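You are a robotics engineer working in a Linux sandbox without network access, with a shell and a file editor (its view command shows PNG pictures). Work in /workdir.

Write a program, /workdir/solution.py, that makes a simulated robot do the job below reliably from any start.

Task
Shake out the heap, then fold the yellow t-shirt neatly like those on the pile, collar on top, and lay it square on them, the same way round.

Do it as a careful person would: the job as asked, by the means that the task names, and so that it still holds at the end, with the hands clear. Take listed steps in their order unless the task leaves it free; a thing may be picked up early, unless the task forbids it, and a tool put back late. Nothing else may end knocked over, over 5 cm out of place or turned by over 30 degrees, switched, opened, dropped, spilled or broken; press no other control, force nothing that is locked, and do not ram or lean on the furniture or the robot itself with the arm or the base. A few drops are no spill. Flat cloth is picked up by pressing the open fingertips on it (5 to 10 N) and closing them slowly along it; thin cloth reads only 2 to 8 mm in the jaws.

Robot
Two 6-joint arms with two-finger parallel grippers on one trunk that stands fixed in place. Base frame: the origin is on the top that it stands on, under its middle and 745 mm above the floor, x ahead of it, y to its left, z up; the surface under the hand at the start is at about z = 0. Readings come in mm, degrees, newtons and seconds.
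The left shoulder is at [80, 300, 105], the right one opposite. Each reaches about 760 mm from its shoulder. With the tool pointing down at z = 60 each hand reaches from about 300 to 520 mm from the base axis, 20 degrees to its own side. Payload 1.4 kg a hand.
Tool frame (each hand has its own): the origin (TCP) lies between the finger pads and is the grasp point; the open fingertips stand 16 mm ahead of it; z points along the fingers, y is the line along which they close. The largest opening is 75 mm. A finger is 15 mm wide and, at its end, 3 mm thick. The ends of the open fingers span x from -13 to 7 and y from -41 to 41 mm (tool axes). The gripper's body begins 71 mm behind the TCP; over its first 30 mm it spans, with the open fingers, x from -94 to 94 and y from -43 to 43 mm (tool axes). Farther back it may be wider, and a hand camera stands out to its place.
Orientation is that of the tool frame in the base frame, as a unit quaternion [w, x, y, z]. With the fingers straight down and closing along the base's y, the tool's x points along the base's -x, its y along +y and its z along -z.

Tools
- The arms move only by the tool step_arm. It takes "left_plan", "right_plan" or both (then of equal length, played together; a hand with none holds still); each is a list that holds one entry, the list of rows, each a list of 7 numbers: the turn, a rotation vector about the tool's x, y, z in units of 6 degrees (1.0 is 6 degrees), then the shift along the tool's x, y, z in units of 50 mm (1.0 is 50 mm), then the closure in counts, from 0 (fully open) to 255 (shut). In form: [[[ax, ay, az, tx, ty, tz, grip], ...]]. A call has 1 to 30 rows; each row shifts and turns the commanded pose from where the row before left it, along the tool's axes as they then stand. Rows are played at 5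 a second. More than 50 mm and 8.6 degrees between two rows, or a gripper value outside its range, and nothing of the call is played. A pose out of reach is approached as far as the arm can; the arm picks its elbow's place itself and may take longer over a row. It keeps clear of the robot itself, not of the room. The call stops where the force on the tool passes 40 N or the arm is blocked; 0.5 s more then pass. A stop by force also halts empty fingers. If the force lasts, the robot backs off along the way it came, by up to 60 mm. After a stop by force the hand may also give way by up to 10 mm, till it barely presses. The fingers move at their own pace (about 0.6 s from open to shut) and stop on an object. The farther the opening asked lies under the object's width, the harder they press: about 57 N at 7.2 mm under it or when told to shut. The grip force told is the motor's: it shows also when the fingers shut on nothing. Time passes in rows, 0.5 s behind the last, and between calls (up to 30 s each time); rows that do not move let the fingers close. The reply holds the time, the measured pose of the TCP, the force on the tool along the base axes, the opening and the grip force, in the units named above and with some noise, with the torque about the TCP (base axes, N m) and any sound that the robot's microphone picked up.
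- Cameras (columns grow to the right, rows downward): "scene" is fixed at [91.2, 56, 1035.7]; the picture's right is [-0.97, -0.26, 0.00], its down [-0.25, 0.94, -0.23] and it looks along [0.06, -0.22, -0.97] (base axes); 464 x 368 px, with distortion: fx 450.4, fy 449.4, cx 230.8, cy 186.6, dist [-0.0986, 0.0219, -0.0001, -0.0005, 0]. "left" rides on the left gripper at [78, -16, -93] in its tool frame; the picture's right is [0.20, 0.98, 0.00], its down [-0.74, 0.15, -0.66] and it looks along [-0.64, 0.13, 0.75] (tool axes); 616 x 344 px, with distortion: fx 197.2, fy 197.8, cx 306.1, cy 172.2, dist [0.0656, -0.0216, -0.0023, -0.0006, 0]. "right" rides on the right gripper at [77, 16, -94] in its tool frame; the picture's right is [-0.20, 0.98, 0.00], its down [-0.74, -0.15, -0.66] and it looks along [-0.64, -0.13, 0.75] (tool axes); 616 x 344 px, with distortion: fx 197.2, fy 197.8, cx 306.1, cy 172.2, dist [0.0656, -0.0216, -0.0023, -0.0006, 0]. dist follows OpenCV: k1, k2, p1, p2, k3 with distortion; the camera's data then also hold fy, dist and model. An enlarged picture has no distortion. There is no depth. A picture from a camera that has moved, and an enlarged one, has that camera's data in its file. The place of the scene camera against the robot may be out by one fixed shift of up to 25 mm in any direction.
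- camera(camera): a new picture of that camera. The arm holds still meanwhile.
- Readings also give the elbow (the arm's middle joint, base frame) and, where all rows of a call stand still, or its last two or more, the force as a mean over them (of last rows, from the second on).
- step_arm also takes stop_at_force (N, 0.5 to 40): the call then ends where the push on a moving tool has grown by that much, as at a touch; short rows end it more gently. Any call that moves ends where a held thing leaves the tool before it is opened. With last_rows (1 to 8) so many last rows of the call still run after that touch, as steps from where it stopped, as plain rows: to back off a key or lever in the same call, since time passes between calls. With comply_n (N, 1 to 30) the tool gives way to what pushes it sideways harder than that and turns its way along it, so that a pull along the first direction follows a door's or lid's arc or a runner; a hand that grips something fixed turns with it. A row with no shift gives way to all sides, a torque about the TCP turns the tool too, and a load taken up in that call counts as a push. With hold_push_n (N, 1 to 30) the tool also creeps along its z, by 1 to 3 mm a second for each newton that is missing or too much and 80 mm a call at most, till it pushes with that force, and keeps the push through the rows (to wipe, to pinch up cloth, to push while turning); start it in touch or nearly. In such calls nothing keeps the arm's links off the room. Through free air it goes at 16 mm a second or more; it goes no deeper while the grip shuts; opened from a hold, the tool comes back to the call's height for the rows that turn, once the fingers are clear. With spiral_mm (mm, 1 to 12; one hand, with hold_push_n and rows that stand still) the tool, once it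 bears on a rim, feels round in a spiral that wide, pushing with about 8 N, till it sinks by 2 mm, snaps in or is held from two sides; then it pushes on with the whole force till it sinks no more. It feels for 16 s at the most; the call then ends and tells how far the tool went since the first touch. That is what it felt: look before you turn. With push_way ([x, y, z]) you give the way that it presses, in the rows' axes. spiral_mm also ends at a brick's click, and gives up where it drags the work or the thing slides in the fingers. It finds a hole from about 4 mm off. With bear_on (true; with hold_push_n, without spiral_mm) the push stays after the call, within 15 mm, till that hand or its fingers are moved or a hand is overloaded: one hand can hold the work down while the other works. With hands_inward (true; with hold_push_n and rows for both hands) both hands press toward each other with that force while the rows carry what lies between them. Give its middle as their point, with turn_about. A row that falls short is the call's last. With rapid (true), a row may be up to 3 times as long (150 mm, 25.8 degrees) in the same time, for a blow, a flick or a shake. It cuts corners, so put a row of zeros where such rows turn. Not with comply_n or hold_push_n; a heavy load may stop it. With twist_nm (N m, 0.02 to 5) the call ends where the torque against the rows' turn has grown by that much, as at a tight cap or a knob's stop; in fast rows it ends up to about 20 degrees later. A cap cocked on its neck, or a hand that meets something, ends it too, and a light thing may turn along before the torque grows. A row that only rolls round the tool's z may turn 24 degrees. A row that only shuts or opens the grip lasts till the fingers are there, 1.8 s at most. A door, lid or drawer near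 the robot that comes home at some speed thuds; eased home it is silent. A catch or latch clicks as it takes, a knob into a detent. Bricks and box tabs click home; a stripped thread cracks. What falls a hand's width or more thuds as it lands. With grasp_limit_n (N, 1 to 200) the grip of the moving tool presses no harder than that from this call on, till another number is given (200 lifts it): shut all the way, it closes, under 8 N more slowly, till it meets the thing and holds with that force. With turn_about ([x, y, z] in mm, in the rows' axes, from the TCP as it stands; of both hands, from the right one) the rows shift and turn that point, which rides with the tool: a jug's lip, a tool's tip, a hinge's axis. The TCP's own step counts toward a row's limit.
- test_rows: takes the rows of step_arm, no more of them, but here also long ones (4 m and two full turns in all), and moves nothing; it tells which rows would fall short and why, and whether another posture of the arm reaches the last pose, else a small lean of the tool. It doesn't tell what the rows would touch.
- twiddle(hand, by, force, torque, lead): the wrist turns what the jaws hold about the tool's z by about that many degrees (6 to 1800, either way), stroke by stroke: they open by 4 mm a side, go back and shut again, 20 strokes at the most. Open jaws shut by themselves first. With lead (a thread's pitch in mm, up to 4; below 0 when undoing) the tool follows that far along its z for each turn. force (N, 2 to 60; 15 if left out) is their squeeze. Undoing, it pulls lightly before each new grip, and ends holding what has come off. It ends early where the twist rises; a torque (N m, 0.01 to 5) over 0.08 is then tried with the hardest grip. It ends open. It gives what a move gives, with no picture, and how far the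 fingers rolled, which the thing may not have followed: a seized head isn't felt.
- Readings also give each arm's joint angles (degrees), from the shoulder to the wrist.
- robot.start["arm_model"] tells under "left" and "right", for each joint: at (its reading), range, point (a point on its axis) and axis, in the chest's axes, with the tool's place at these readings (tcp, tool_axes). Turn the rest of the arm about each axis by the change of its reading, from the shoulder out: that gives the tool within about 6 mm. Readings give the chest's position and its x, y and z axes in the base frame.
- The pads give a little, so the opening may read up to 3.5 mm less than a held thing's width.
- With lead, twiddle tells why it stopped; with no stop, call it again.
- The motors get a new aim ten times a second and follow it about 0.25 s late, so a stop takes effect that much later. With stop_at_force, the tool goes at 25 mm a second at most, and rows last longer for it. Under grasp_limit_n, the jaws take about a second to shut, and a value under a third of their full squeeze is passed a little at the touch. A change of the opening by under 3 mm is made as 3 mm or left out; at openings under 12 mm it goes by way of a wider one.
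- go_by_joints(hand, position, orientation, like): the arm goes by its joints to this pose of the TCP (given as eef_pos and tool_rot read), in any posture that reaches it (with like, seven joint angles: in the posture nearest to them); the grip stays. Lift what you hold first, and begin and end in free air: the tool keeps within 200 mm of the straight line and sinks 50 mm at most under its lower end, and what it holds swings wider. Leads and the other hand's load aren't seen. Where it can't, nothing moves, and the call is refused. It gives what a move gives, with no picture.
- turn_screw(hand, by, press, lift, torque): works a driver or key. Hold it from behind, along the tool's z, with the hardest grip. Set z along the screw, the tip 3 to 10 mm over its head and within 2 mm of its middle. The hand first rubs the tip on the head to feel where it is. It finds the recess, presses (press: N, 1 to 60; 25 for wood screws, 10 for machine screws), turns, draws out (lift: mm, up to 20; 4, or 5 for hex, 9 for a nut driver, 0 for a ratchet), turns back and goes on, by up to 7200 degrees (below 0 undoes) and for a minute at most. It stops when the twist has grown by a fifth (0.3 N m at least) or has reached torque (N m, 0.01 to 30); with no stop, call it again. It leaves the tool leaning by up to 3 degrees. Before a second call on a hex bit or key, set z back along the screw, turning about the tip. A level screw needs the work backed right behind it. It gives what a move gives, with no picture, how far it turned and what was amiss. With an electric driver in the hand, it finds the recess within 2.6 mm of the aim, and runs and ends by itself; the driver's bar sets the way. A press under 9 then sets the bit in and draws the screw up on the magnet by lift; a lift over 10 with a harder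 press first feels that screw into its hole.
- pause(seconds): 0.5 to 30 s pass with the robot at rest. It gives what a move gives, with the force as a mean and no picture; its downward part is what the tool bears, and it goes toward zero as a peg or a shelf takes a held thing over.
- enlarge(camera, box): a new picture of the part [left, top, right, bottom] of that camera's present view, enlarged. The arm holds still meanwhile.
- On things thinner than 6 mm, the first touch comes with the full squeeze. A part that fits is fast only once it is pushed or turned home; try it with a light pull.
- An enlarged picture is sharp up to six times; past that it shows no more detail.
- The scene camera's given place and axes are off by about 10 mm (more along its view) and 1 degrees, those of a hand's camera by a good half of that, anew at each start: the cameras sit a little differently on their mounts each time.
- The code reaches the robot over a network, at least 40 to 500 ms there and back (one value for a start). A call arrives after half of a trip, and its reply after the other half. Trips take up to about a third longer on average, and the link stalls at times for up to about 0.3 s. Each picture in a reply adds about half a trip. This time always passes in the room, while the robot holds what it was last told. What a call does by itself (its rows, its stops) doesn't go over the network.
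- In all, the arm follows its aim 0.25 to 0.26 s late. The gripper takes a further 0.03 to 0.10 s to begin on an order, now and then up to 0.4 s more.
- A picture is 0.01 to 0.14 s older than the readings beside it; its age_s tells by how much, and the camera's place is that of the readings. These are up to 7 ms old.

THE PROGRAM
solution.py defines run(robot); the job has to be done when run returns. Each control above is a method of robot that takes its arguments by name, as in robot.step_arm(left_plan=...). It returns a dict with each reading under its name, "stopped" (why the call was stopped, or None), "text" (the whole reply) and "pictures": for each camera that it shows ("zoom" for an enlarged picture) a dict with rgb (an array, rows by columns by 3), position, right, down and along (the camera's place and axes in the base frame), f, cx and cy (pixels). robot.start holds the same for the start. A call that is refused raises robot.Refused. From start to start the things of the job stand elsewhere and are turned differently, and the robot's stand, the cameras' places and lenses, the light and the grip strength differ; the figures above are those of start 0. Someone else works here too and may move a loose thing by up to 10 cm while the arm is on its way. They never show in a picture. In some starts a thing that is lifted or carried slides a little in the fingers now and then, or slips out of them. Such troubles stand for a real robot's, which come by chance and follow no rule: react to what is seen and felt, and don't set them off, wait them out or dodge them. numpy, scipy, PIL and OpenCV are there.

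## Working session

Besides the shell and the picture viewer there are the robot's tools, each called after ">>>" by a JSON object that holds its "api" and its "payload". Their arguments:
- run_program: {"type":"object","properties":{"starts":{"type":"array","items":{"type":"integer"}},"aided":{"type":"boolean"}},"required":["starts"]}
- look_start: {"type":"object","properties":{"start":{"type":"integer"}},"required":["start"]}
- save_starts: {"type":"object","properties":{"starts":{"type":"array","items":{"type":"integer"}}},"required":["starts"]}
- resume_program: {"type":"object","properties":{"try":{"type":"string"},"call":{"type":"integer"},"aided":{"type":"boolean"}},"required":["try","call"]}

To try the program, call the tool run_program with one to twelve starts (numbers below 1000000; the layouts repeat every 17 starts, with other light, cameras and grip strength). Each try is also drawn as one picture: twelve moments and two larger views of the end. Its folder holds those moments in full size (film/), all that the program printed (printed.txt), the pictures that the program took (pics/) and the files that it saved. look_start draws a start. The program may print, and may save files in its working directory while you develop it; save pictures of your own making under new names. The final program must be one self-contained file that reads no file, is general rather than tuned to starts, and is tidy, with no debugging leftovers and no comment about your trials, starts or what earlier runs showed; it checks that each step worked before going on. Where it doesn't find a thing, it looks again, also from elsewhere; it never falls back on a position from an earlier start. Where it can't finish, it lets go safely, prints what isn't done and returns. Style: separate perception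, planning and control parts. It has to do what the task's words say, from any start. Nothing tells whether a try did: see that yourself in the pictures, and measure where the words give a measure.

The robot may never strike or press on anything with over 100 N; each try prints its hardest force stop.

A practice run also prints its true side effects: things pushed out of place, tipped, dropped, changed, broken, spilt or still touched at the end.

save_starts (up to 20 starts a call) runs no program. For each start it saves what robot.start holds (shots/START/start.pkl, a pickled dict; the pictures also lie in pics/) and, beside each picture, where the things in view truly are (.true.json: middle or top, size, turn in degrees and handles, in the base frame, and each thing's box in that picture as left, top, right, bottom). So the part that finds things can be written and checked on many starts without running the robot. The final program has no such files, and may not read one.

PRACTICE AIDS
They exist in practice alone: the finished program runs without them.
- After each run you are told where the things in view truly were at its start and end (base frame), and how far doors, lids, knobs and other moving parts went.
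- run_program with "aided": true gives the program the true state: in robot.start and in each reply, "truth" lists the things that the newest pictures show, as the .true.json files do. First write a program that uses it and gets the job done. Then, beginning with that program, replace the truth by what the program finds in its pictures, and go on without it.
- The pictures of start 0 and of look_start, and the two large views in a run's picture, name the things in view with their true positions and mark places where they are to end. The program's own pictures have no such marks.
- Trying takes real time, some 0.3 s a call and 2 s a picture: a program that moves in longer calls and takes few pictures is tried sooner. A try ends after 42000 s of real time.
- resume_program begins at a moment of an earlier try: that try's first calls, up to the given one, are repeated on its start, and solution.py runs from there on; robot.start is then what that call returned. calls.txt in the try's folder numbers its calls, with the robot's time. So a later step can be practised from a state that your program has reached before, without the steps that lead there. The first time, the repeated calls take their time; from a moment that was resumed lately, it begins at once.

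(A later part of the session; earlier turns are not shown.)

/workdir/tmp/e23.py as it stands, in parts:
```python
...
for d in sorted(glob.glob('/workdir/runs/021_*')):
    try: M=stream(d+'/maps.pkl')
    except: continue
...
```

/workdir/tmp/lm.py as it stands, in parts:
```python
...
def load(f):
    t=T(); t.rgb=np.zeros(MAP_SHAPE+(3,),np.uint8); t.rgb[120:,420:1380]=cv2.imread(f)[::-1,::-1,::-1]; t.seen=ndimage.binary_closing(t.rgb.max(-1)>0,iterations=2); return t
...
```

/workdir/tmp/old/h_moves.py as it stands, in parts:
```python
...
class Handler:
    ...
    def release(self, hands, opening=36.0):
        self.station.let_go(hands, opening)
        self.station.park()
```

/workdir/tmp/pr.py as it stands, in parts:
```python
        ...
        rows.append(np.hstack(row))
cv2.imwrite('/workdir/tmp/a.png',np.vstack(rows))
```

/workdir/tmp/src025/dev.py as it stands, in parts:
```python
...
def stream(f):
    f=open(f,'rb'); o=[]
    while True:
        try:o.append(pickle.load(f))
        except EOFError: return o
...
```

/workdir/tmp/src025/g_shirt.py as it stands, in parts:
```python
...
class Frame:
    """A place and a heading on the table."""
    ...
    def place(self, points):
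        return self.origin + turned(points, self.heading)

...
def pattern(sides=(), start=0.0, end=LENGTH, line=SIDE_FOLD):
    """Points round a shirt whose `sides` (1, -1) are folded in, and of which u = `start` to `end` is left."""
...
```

>>> {"api": "run_program", "payload": {"starts": [0,2,5,8,11,15,3,4,6,7,9,14], "aided": true}}

```text
start 0: the program ran to its end; ended at 395 s after 275 calls; force stops 0; side effects: shirt board was pushed out of place; picture: runs/025_start0/film.png
truly, at the start (base frame, mm): yellow t-shirt middle [237.0, -42.0, 28.0], its own corners (two of the hem, then the upper outer ends) [[299.0, -62.0, 2.0], [273.0, 26.0, 2.0], [243.0, 54.0, 1.0], [279.0, -126.0, 1.0]], the middle of its top edge [137.0, -19.0, 2.0], 21% lying open; folded pink t-shirt middle [345.0, -627.0, 39.0], turned 105.0 degrees; folded green t-shirt middle [335.0, -640.0, 18.0], turned 102.0 degrees; shirt board middle [341.0, -633.0, 4.0], turned 103.0 degrees
truly, at the end (base frame, mm): yellow t-shirt middle [398.0, -241.0, 66.0], its own corners (two of the hem, then the upper outer ends) [[335.0, -292.0, 59.0], [316.0, -199.0, 51.0], [369.0, -272.0, 67.0], [336.0, -222.0, 69.0]], the middle of its top edge [271.0, -240.0, 50.0], 26% lying open; folded pink t-shirt middle [385.0, -238.0, 39.0], turned 90.0 degrees; folded green t-shirt middle [375.0, -242.0, 18.0], turned 88.0 degrees; shirt board middle [380.0, -243.0, 4.0], turned 89.0 degrees

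start 2: the program ran to its end; ended at 345 s after 252 calls; force stops 1, the hardest at 45 N; side effects: none; picture: runs/025_start2/film.png
truly, at the start (base frame, mm): yellow t-shirt middle [227.0, -41.0, 28.0], its own corners (two of the hem, then the upper outer ends) [[288.0, -63.0, 2.0], [266.0, 26.0, 2.0], [237.0, 55.0, 1.0], [265.0, -126.0, 1.0]], the middle of its top edge [128.0, -13.0, 2.0], 21% lying open; folded pink t-shirt middle [316.0, -535.0, 39.0], turned 67.0 degrees; folded green t-shirt middle [307.0, -540.0, 18.0], turned 65.0 degrees; shirt board middle [310.0, -538.0, 4.0], turned 66.0 degrees
truly, at the end (base frame, mm): yellow t-shirt middle [343.0, 2.0, 10.0], its own corners (two of the hem, then the upper outer ends) [[149.0, -10.0, 3.0], [138.0, 38.0, 7.0], [448.0, -39.0, 22.0], [446.0, 19.0, 19.0]], the middle of its top edge [535.0, -10.0, 2.0], 45% lying open

start 5: the program ran to its end; ended at 295 s after 214 calls; force stops 1, the hardest at 54 N; side effects: none; picture: runs/025_start5/film.png
truly, at the start (base frame, mm): yellow t-shirt middle [187.0, 80.0, 28.0], its own corners (two of the hem, then the upper outer ends) [[245.0, 50.0, 2.0], [234.0, 142.0, 2.0], [209.0, 174.0, 1.0], [214.0, -9.0, 1.0]], the middle of its top edge [93.0, 120.0, 2.0], 21% lying open; folded pink t-shirt middle [309.0, -489.0, 39.0], turned 89.0 degrees; folded green t-shirt middle [299.0, -491.0, 18.0], turned 86.0 degrees; shirt board middle [303.0, -493.0, 4.0], turned 88.0 degrees
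truly, at the end (base frame, mm): yellow t-shirt middle [353.0, 19.0, 8.0], its own corners (two of the hem, then the upper outer ends) [[138.0, 10.0, 9.0], [138.0, 61.0, 14.0], [457.0, -24.0, 23.0], [439.0, 55.0, 23.0]], the middle of its top edge [552.0, 10.0, 2.0], 50% lying open; folded pink t-shirt middle [309.0, -489.0, 39.0], turned 89.0 degrees; folded green t-shirt middle [299.0, -491.0, 18.0], turned 86.0 degrees; shirt board middle [303.0, -493.0, 4.0], turned 88.0 degrees

start 8: the program ran to its end; ended at 316 s after 218 calls; force stops 0; side effects: none; picture: runs/025_start8/film.png
truly, at the start (base frame, mm): yellow t-shirt middle [252.0, 7.0, 28.0], its own corners (two of the hem, then the upper outer ends) [[316.0, -9.0, 2.0], [284.0, 78.0, 2.0], [253.0, 104.0, 1.0], [299.0, -74.0, 1.0]], the middle of its top edge [151.0, 25.0, 2.0], 21% lying open; folded pink t-shirt middle [380.0, -575.0, 39.0], turned 116.0 degrees; folded green t-shirt middle [373.0, -581.0, 18.0], turned 113.0 degrees; shirt board middle [377.0, -582.0, 4.0], turned 114.0 degrees
truly, at the end (base frame, mm): yellow t-shirt middle [379.0, 8.0, 4.0], its own corners (two of the hem, then the upper outer ends) [[159.0, -158.0, 6.0], [195.0, 138.0, 20.0], [474.0, 258.0, 10.0], [502.0, -224.0, 4.0]], the middle of its top edge [576.0, 22.0, 2.0], 95% lying open; folded pink t-shirt middle [380.0, -575.0, 39.0], turned 116.0 degrees; folded green t-shirt middle [373.0, -581.0, 18.0], turned 113.0 degrees; shirt board middle [377.0, -582.0, 4.0], turned 114.0 degrees

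start 11: the program ran to its end; ended at 265 s after 222 calls; force stops 1, the hardest at 47 N; side effects: none; picture: runs/025_start11/film.png
truly, at the start (base frame, mm): yellow t-shirt middle [179.0, -80.0, 28.0], its own corners (two of the hem, then the upper outer ends) [[244.0, -88.0, 2.0], [202.0, -7.0, 2.0], [168.0, 15.0, 1.0], [236.0, -155.0, 1.0]], the middle of its top edge [77.0, -76.0, 2.0], 20% lying open; folded pink t-shirt middle [346.0, -551.0, 39.0], turned 90.0 degrees; folded green t-shirt middle [336.0, -553.0, 18.0], turned 87.0 degrees; shirt board middle [340.0, -555.0, 4.0], turned 88.0 degrees
truly, at the end (base frame, mm): yellow t-shirt middle [364.0, -6.0, 9.0], its own corners (two of the hem, then the upper outer ends) [[143.0, -17.0, 12.0], [150.0, 29.0, 11.0], [456.0, -82.0, 28.0], [482.0, -2.0, 23.0]], the middle of its top edge [564.0, 1.0, 1.0], 48% lying open; folded pink t-shirt middle [346.0, -551.0, 39.0], turned 90.0 degrees; folded green t-shirt middle [336.0, -553.0, 18.0], turned 87.0 degrees; shirt board middle [340.0, -555.0, 4.0], turned 88.0 degrees

start 15: the program ran to its end; ended at 361 s after 250 calls; force stops 0; side effects: shirt board was pushed out of place; picture: runs/025_start15/film.png
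truly, at the start (base frame, mm): yellow t-shirt middle [225.0, 96.0, 28.0], its own corners (two of the hem, then the upper outer ends) [[290.0, 99.0, 2.0], [235.0, 173.0, 2.0], [198.0, 189.0, 1.0], [293.0, 32.0, 1.0]], the middle of its top edge [123.0, 84.0, 2.0], 21% lying open; folded pink t-shirt middle [394.0, -455.0, 39.0], turned 105.0 degrees; folded green t-shirt middle [384.0, -467.0, 18.0], turned 102.0 degrees; shirt board middle [390.0, -460.0, 4.0], turned 104.0 degrees
truly, at the end (base frame, mm): yellow t-shirt middle [384.0, -242.0, 64.0], its own corners (two of the hem, then the upper outer ends) [[303.0, -299.0, 52.0], [285.0, -200.0, 53.0], [368.0, -291.0, 72.0], [356.0, -204.0, 62.0]], the middle of its top edge [262.0, -253.0, 51.0], 26% lying open; folded pink t-shirt middle [374.0, -239.0, 39.0], turned 94.0 degrees; folded green t-shirt middle [361.0, -247.0, 18.0], turned 92.0 degrees; shirt board middle [369.0, -245.0, 4.0], turned 93.0 degrees

start 3: the program ran to its end; ended at 364 s after 298 calls; force stops 0; side effects: shirt board was pushed out of place; picture: runs/025_start3/film.png
truly, at the start (base frame, mm): yellow t-shirt middle [270.0, 39.0, 28.0], its own corners (two of the hem, then the upper outer ends) [[205.0, 37.0, 2.0], [259.0, -38.0, 2.0], [296.0, -54.0, 1.0], [203.0, 104.0, 1.0]], the middle of its top edge [372.0, 50.0, 2.0], 20% lying open; folded pink t-shirt middle [94.0, 536.0, 39.0], turned -92.0 degrees; folded green t-shirt middle [104.0, 537.0, 18.0], turned -95.0 degrees; shirt board middle [100.0, 540.0, 4.0], turned -93.0 degrees
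truly, at the end (base frame, mm): yellow t-shirt middle [396.0, 175.0, 61.0], its own corners (two of the hem, then the upper outer ends) [[488.0, 246.0, 56.0], [475.0, 122.0, 57.0], [423.0, 172.0, 65.0], [475.0, 180.0, 55.0]], the middle of its top edge [509.0, 175.0, 51.0], 30% lying open; folded pink t-shirt middle [403.0, 160.0, 39.0], turned -93.0 degrees; shirt board middle [408.0, 165.0, 4.0], turned -94.0 degrees

start 4: the program ran to its end; ended at 335 s after 266 calls; force stops 0; side effects: shirt board was pushed out of place; picture: runs/025_start4/film.png
truly, at the start (base frame, mm): yellow t-shirt middle [233.0, 14.0, 28.0], its own corners (two of the hem, then the upper outer ends) [[169.0, 4.0, 2.0], [231.0, -64.0, 2.0], [270.0, -76.0, 1.0], [159.0, 70.0, 1.0]], the middle of its top edge [333.0, 36.0, 2.0], 21% lying open; folded pink t-shirt middle [76.0, 579.0, 39.0], turned -92.0 degrees; folded green t-shirt middle [86.0, 580.0, 18.0], turned -95.0 degrees; shirt board middle [81.0, 583.0, 4.0], turned -93.0 degrees
truly, at the end (base frame, mm): yellow t-shirt middle [402.0, 180.0, 62.0], its own corners (two of the hem, then the upper outer ends) [[473.0, 264.0, 59.0], [451.0, 81.0, 10.0], [424.0, 150.0, 58.0], [482.0, 164.0, 57.0]], the middle of its top edge [522.0, 168.0, 51.0], 32% lying open; folded pink t-shirt middle [409.0, 178.0, 39.0], turned -90.0 degrees; folded green t-shirt middle [401.0, 183.0, 18.0], turned -93.0 degrees; shirt board middle [383.0, 186.0, 4.0], turned -92.0 degrees

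start 6: the program ran to its end; ended at 404 s after 322 calls; force stops 0; side effects: shirt board was pushed out of place; picture: runs/025_start6/film.png
truly, at the start (base frame, mm): yellow t-shirt middle [320.0, 35.0, 28.0], its own corners (two of the hem, then the upper outer ends) [[264.0, 70.0, 2.0], [267.0, -22.0, 2.0], [288.0, -57.0, 1.0], [301.0, 126.0, 1.0]], the middle of its top edge [410.0, -14.0, 2.0], 20% lying open; folded pink t-shirt middle [183.0, 564.0, 39.0], turned -59.0 degrees; folded green t-shirt middle [188.0, 569.0, 18.0], turned -61.0 degrees; shirt board middle [185.0, 571.0, 4.0], turned -60.0 degrees
truly, at the end (base frame, mm): yellow t-shirt middle [395.0, 139.0, 63.0], its own corners (two of the hem, then the upper outer ends) [[469.0, 230.0, 59.0], [493.0, 65.0, 58.0], [402.0, 185.0, 66.0], [460.0, 100.0, 60.0]], the middle of its top edge [509.0, 174.0, 51.0], 29% lying open; folded pink t-shirt middle [403.0, 139.0, 39.0], turned -78.0 degrees; folded green t-shirt middle [412.0, 153.0, 18.0], turned -81.0 degrees; shirt board middle [405.0, 147.0, 4.0], turned -79.0 degrees

start 7: the program ran to its end; ended at 355 s after 288 calls; force stops 0; side effects: shirt board was pushed out of place; picture: runs/025_start7/film.png
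truly, at the start (base frame, mm): yellow t-shirt middle [325.0, 90.0, 28.0], its own corners (two of the hem, then the upper outer ends) [[260.0, 91.0, 2.0], [309.0, 14.0, 2.0], [346.0, -5.0, 1.0], [262.0, 158.0, 1.0]], the middle of its top edge [427.0, 94.0, 2.0], 21% lying open; folded pink t-shirt middle [172.0, 663.0, 39.0], turned -69.0 degrees; folded green t-shirt middle [181.0, 672.0, 18.0], turned -72.0 degrees; shirt board middle [175.0, 670.0, 4.0], turned -70.0 degrees
truly, at the end (base frame, mm): yellow t-shirt middle [391.0, 67.0, 64.0], its own corners (two of the hem, then the upper outer ends) [[463.0, 154.0, 54.0], [475.0, -33.0, 42.0], [431.0, 111.0, 63.0], [442.0, 30.0, 62.0]], the middle of its top edge [495.0, 66.0, 51.0], 27% lying open; folded pink t-shirt middle [402.0, 75.0, 39.0], turned -86.0 degrees; folded green t-shirt middle [415.0, 85.0, 18.0], turned -90.0 degrees; shirt board middle [409.0, 85.0, 4.0], turned -89.0 degrees

start 9: the program ran to its end; ended at 371 s after 272 calls; force stops 0; side effects: shirt board was pushed out of place; picture: runs/025_start9/film.png
truly, at the start (base frame, mm): yellow t-shirt middle [258.0, 33.0, 28.0], its own corners (two of the hem, then the upper outer ends) [[205.0, 72.0, 2.0], [202.0, -20.0, 2.0], [222.0, -56.0, 1.0], [245.0, 126.0, 1.0]], the middle of its top edge [345.0, -20.0, 2.0], 21% lying open
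truly, at the end (base frame, mm): yellow t-shirt middle [424.0, 123.0, 62.0], its own corners (two of the hem, then the upper outer ends) [[487.0, 200.0, 64.0], [524.0, 49.0, 57.0], [438.0, 168.0, 59.0], [490.0, 74.0, 65.0]], the middle of its top edge [539.0, 93.0, 51.0], 29% lying open; folded pink t-shirt middle [428.0, 123.0, 39.0], turned -93.0 degrees; folded green t-shirt middle [433.0, 124.0, 18.0], turned -96.0 degrees; shirt board middle [395.0, 125.0, 4.0], turned -95.0 degrees

start 14: the program ran to its end; ended at 468 s after 288 calls; force stops 0; side effects: shirt board was pushed out of place; picture: runs/025_start14/film.png
truly, at the start (base frame, mm): yellow t-shirt middle [235.0, 43.0, 28.0], its own corners (two of the hem, then the upper outer ends) [[171.0, 58.0, 2.0], [203.0, -28.0, 2.0], [235.0, -54.0, 1.0], [187.0, 123.0, 1.0]], the middle of its top edge [336.0, 26.0, 2.0], 20% lying open; folded pink t-shirt middle [68.0, 576.0, 39.0], turned -90.0 degrees; folded green t-shirt middle [78.0, 579.0, 18.0], turned -93.0 degrees
truly, at the end (base frame, mm): yellow t-shirt middle [397.0, 160.0, 63.0], its own corners (two of the hem, then the upper outer ends) [[493.0, 214.0, 57.0], [491.0, 62.0, 60.0], [411.0, 205.0, 62.0], [466.0, 149.0, 70.0]], the middle of its top edge [505.0, 154.0, 51.0], 29% lying open; folded pink t-shirt middle [404.0, 153.0, 39.0], turned -93.0 degrees; folded green t-shirt middle [414.0, 154.0, 18.0], turned -96.0 degrees; shirt board middle [409.0, 159.0, 4.0], turned -94.0 degrees
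```

```bash
cd /workdir; for s in 2 5 11 8; do echo == $s; grep -v "camera=" runs/025_start$s/log.txt | grep -B5 "# Setback" | sed 's/array//g; s/  */ /g; s/real=[0-9]* //' | cut -c1-330; done; python - <<'E'
import cv2,numpy as np,glob
ims=[]
for s in (0,15,3,9,4,14,6,7):
    try: im=cv2.imread(f'runs/025_start{s}/probe_6_above.jpg')[:280,130:490]
    except Exception: im=np.zeros((280,360,3),np.uint8)
    im=cv2.resize(im,None,fx=1.3,fy=1.3,interpolation=cv2.INTER_CUBIC); cv2.putText(im,str(s),(5,20),0,.7,(0,0,255),2); ims.append(im)
cv2.imwrite('tmp/b.png',np.vstack([np.hstack(ims[:4]),np.hstack(ims[4:])]))
E
```

```text
== 2
243 step_arm t=335.8 left_plan=11 right_plan=11 rapid=True | l [426.2, -30.4, 34.5] F=[-1, 1, 1] gap=2.1 | r [175.6, 43.4, 26.4] F=[1, 2, 0] gap=2.6
247 step_arm t=338.4 left_plan=3 right_plan=3 | l [427.4, -55.0, 33.6] F=[-4, 4, -1] gap=50.2 | r [183.5, 25.8, 41.0] F=[1, 2, -1] gap=50.7
# opened 48 [2.1, 2.6]
250 step_arm t=340.4 left_plan=3 right_plan=3 | l [427.5, -82.3, 76.0] F=[-2, 1, -2] gap=50.2 | r [192.3, 4.2, 84.9] F=[1, 1, 0] gap=50.7
251 step_arm t=342.1 left_plan=9 right_plan=9 rapid=True | l [483.1, -61.7, 175.4] F=[0, 1, 0] gap=50.4 | r [241.8, -52.0, 143.1] F=[-1, -2, -2] gap=50.7 STOP stopped in row 5 (right hand): the force on the tool passed its limit at 45 N (the reading
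# Setback stopped in row 5 (right hand): the force on the tool passed its limit at 45 N (the readings are from after the stop) (hand on the other arm); the commanded pose is now the measured one
== 5
# located side [136.5 16.1] 0.3 1.0 72778.0
210 step_arm t=288.1 left_plan=11 right_plan=11 rapid=True | l [145.2, 89.4, 80.9] F=[1, 1, 1] gap=47.0 | r [168.8, -61.0, 84.0] F=[-2, 0, 1] gap=49.2
# take {'left': ([ 168.2, 87.9, 16.5, -107.7, 5.8, -22.9]), 'right': ([171.4, -60.1, 15.8, 117.3, -5.4, 37.7])} {'left': ([498.2, 93.8, 33.7, -71.7, 8.8, -26.6]), 'right': ([498.9, -62.1, 31.6, 54.3, 11.1, 46.2])}
212 step_arm t=290.5 left_plan=4 right_plan=4 rapid=True | l [146.5, 87.6, 22.2] F=[-2, 5, 19] gap=46.9 | r [168.3, -60.2, 23.4] F=[2, -8, 22] gap=49.1
213 step_arm t=291.9 left_plan=6 right_plan=6 | l [141.4, 86.1, 23.2] F=[-2, 2, 7] gap=18.1 | r [157.7, -63.1, 22.6] F=[-1, -5, 10] gap=19.8 STOP stopped in row 3 (right hand): the force on the tool passed its limit at 54 N (the reading
# Setback stopped in row 3 (right hand): the force on the tool passed its limit at 54 N (the readings are from after the stop); the commanded pose is now the measured one
== 11
217 step_arm t=257.5 left_plan=10 right_plan=10 rapid=True | l [159.7, 86.6, 76.6] F=[0, 1, 1] gap=45.5 | r [159.8, -76.0, 79.7] F=[1, 1, 2] gap=50.6
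# take {'left': ([ 179.2, 76. , 16.5, -101.6, 8.2, -22.1]), 'right': ([176.9, -68.9, 15.8, 114.4, -3.5, 37.9])} {'left': ([504.6, 66.9, 33.2, -74.6, 9.6, -34.7]), 'right': ([498.1, -83.3, 33.7, 69.4, 9.8, 26.2])}
219 step_arm t=259.4 left_plan=4 right_plan=4 rapid=True | l [161.9, 83.3, 22.6] F=[-2, 3, 22] gap=45.5 | r [158.2, -76.9, 24.6] F=[1, -6, 19] gap=50.6
220 step_arm t=260.2 left_plan=1 | l [161.8, 82.8, 23.7] F=[-2, 5, 17] gap=45.5
221 step_arm t=261.4 left_plan=6 right_plan=6 | l [151.5, 85.4, 22.4] F=[0, -1, 3] gap=8.5 | r [147.7, -79.7, 23.1] F=[0, -4, 9] gap=25.8 STOP stopped in row 4 (right hand): the force on the tool passed its limit at 47 N (the reading
# Setback stopped in row 4 (right hand): the force on the tool passed its limit at 47 N (the readings are from after the stop); the commanded pose is now the measured one
== 8
212 step_arm t=303.1 left_plan=8 rapid=True | l [439.3, 313.6, 121.1] F=[-2, 0, 0] gap=0.0
213 step_arm t=305.2 left_plan=6 rapid=True | l [367.7, 277.2, 228.5] F=[-1, 1, -1] gap=0.0
215 step_arm t=308.0 left_plan=6 rapid=True | l [439.0, 313.6, 120.1] F=[0, 0, 1] gap=0.0
# located side [157.1 -0.8] 1.5 0.81 143512.0
216 step_arm t=311.4 right_plan=11 left_plan=11 rapid=True | l [196.9, -147.5, 87.5] F=[-1, 2, -1] gap=46.8 | r [477.2, -217.7, 85.0] F=[0, 0, 0] gap=38.9
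# Setback the shirt has been moved
```

View /workdir/tmp/b.png

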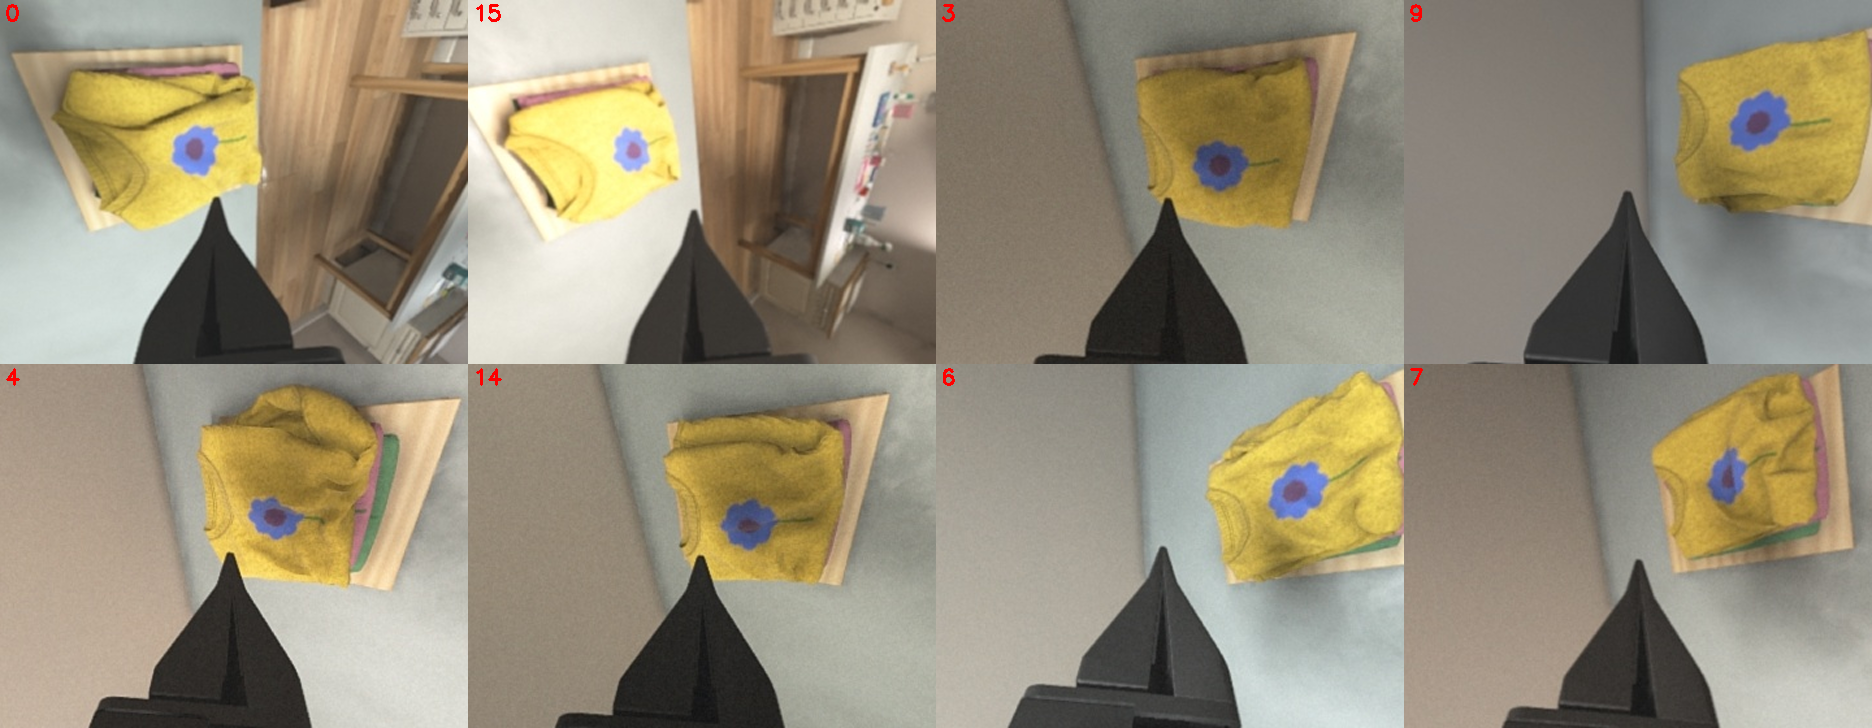

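```bash
cd /workdir; cat > tmp/fin.py <<'E'
# fin.py RUN [starts] : strip, packet and top, each in its own frame
import sys,re; from lm import *
run=sys.argv[1]; only=sys.argv[2].split(',') if len(sys.argv)>2 and sys.argv[2] else None; sc=float(sys.argv[3]) if len(sys.argv)>3 else .8; cols=[]
def frame_of(line,shape):
    a,b=shape-shape.mean(0),line-line.mean(0); h=np.degrees(np.arctan2((a[:,0]*b[:,1]-a[:,1]*b[:,0]).sum(),(a*b).sum())); return Frame(line.mean(0),h,shape.mean(0))
def cut(d,rec,shape,u0,u1,tx):
    F=frame_of(rec[2][1],shape); t=load(d+'/'+rec[0]); U,W=np.meshgrid(np.arange(u1,u0,-1/sc),np.arange(140,-140,-1/sc),indexing='ij')
    P=(F.place(np.stack([U,W],-1))-MAP_ORIGIN).astype(np.float32); im=cv2.remap(t.rgb[...,::-1].copy(),P[...,1],P[...,0],cv2.INTER_CUBIC)
    for u,v in shape: cv2.circle(im,(int((140-v)*sc),int((u1-u)*sc)),1,(255,0,255),-1)
    cv2.putText(im,tx,(3,14),0,.5,(0,0,255),1); return im
for d in sorted(glob.glob(f'/workdir/runs/{run}_start*'),key=lambda r:int(r.split('start')[-1])):
    s=d.split('start')[-1]
    if only and s not in only: continue
    M=stream(d+'/maps.pkl'); col=[]; S=pattern((1,-1))
    for names,shape,u0,u1 in ((('side','tuck'),S,-25,460),(('half',),FOLDED,180,465),(('top',),PILED,175,475)):
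        R=[m for m in M if m[0][8:-4] in names and len(m[2])>1 and len(m[2][1])==len(shape)]
        col.append(cut(d,R[-1],shape,u0,u1,s+' '+R[-1][0][8:-4]) if R else np.zeros((len(np.arange(u1,u0,-1/sc)),len(np.arange(140,-140,-1/sc)),3),np.uint8))
    if col[-1].any() or only: cols.append(np.vstack(col))
cv2.imwrite('/workdir/tmp/a.png',np.hstack(cols))
E
cd tmp; python fin.py 025 "" 0.85; cd ..; grep "# margins" runs/025*/log.txt | cut -c10-90
```

```text
start0/log.txt:# margins [19.7 -1.1 15.4 15.9] [298.5   8.9] [('t-s', 398.0, -241
start14/log.txt:# margins [16.9 13.3 10.5 21. ] [312.   18.1] [('t-s', 397.0, 160
start15/log.txt:# margins [ 8.  -7.6 17.5 11.5] [301.4  10.6] [('t-s', 384.0, -24
start3/log.txt:# margins [ 5.5 -0.1  8.3 32.4] [308.3  23.3] [('t-s', 396.0, 175.
start4/log.txt:# margins [-3.7 39.8 12.6 21.7] [322.8  13.4] [('t-s', 402.0, 180.
start6/log.txt:# margins [ 3.1 17.5 17.4 17.4] [311.5   5.6] [('t-s', 395.0, 139.
start7/log.txt:# margins [ 2.3 37.9 -4.2  1.5] [308.9  -5.5] [('t-s', 391.0, 67.0
start9/log.txt:# margins [ 0.4  4.4 10.6 14.8] [322.   -5.4] [('t-s', 424.0, 123.
```

View /workdir/tmp/a.png

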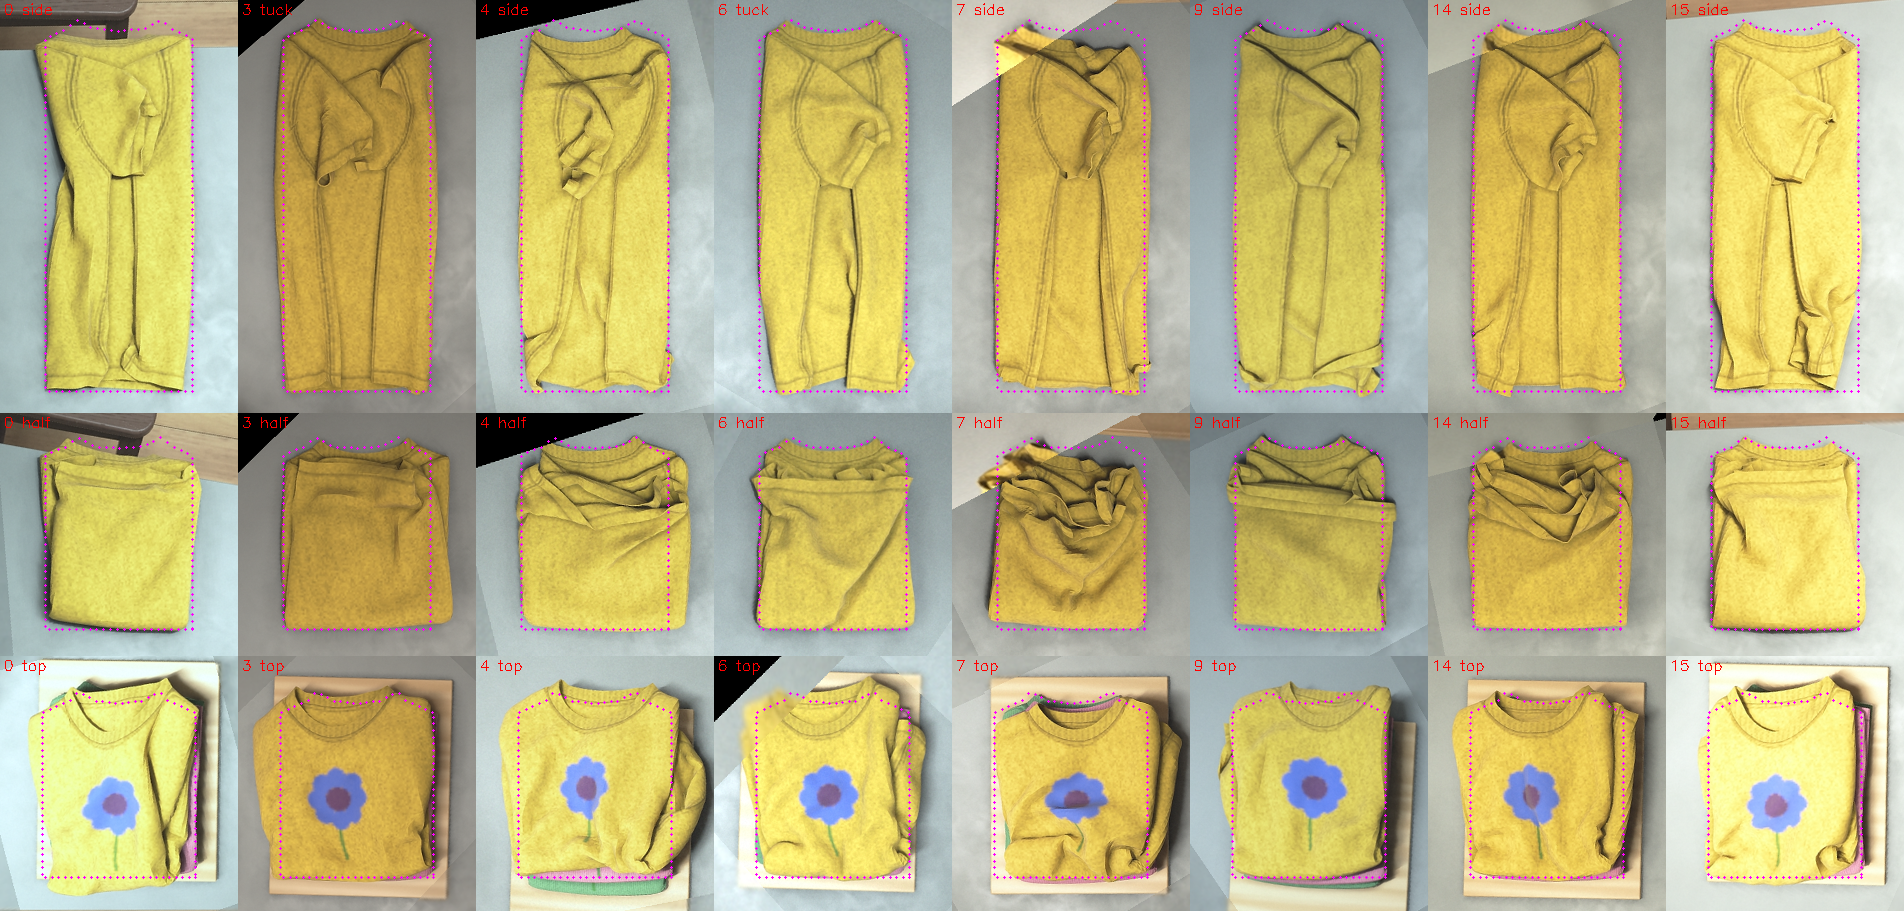

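```bash
cd /workdir
for s in 3 9 6 4 7 14 0 15; do echo -n "$s: "; grep "# pinched\|# opened" runs/025_start$s/log.txt | tail -9 | sed 's/# pinched //; s/Scoop //; s/\[ *[-0-9. ]* \+[-0-9.]\+ \+[-0-9.]\+ *\]//; s/eft//; s/ight//; s/# opened/=>/' | tr '\n' ' ' | tail -c 230; echo; done; cat tmp/pr.py; python tmp/pr.py 025 3,4,7,14 4 pinched,held,opened 1
```

```text
3: => 48 [3.5] l 45 lag -2.0 gap 2.7  r 45 lag 23.9 gap 0.0  l 45 lag -0.9 gap 2.7  r 45 lag 13.3 gap 3.1  => 48 [2.3, 3.1] r 47 lag 0.6 gap 7.4  l 47 lag -0.3 gap 7.4  => 48 [6.2, 6.6] 
9: l 34 lag 3.1 gap 2.1  => 48 [2.7, 2.1] l 45 lag -2.3 gap 3.0  r 45 lag 25.3 gap 0.0  r 45 lag 6.6 gap 3.3  => 48 [3.0, 2.7] r 47 lag -3.2 gap 6.9  l 47 lag -1.1 gap 6.6  => 48 [6.0, 6.0] 
6: => 48 [1.7] l 45 lag 0.8 gap 2.0  r 45 lag 9.5 gap 2.0  l 45 lag -1.3 gap 3.5  r 45 lag 10.2 gap 3.5  => 48 [2.6, 3.2] r 66 lag 0.8 gap 7.2  l 66 lag -4.4 gap 8.1  => 48 [6.4, 7.2] 
4: r 38 lag 3.0 gap 2.9  l 35 lag 8.1 gap 2.0  => 48 [2.8, 2.0] l 45 lag -3.5 gap 5.0  r 45 lag 15.5 gap 3.6  => 48 [3.8, 3.2] r 47 lag 10.3 gap 6.6  l 47 lag -6.8 gap 7.3  => 48 [5.3, 6.9] 
7: l 36 lag 2.5 gap 2.1  => 48 [2.8, 2.1] l 45 lag -1.2 gap 3.9  r 45 lag 8.1 gap 1.6  r 45 lag 6.8 gap 3.9  => 48 [3.2, 3.7] r 66 lag -12.0 gap 8.3  l 66 lag -6.4 gap 9.0  => 48 [7.6, 8.3] 
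14: => 48 [2.3, 2.3] l 45 lag -2.6 gap 2.7  r 45 lag 19.4 gap 0.0  l 45 lag -2.5 gap 3.5  r 45 lag 10.7 gap 2.3  => 48 [3.5, 2.3] r 47 lag -7.2 gap 8.2  l 47 lag -1.7 gap 7.4  => 48 [7.4, 6.6] 
0: r 37 lag 12.4 gap 2.3  => 48 [2.6, 2.3] l 45 lag 4.4 gap 2.9  r 45 lag -8.2 gap 3.5  => 48 [2.6, 3.5] l 47 lag 38.6 gap 0.0  r 47 lag -5.5 gap 7.2  l 47 lag -2.1 gap 4.9  => 48 [4.1, 6.1] 
15: l 38 lag 2.8 gap 3.5  r 36 lag 10.7 gap 2.3  => 48 [3.5, 2.3] l 45 lag -0.7 gap 3.1  r 45 lag -6.4 gap 3.9  => 48 [3.1, 3.5] l 66 lag -0.3 gap 9.0  r 66 lag -8.8 gap 8.6  => 48 [8.2, 7.8] 
# pr.py RUN starts stages names [scale] [crop]
import sys,glob,cv2,numpy as np,os
a=sys.argv; sc=float(a[5]) if len(a)>5 else .75; c=[int(v) for v in a[6].split(',')] if len(a)>6 else (160,50,470,290)
rows=[]
for s in a[2].split(','):
    for st in a[3].split(','):
        row=[]
        for h in ('left','right'):
            for n in a[4].split(','):
                f=f'/workdir/runs/{a[1]}_start{s}/probe_{st}_{n}_{h}.jpg'
                im=cv2.imread(f) if os.path.exists(f) else np.zeros((344,616,3),np.uint8)
                im=cv2.resize(im,(616,344))[c[1]:c[3],c[0]:c[2]]; im=cv2.resize(im,None,fx=sc,fy=sc,interpolation=cv2.INTER_AREA if sc<1 else cv2.INTER_CUBIC)
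                cv2.putText(im,f'{s} {st} {n} {h[0]}',(3,13),0,.45,(0,0,255),1); row.append(im)
        rows.append(np.hstack(row))
cv2.imwrite('/workdir/tmp/a.png',np.vstack(rows))
```

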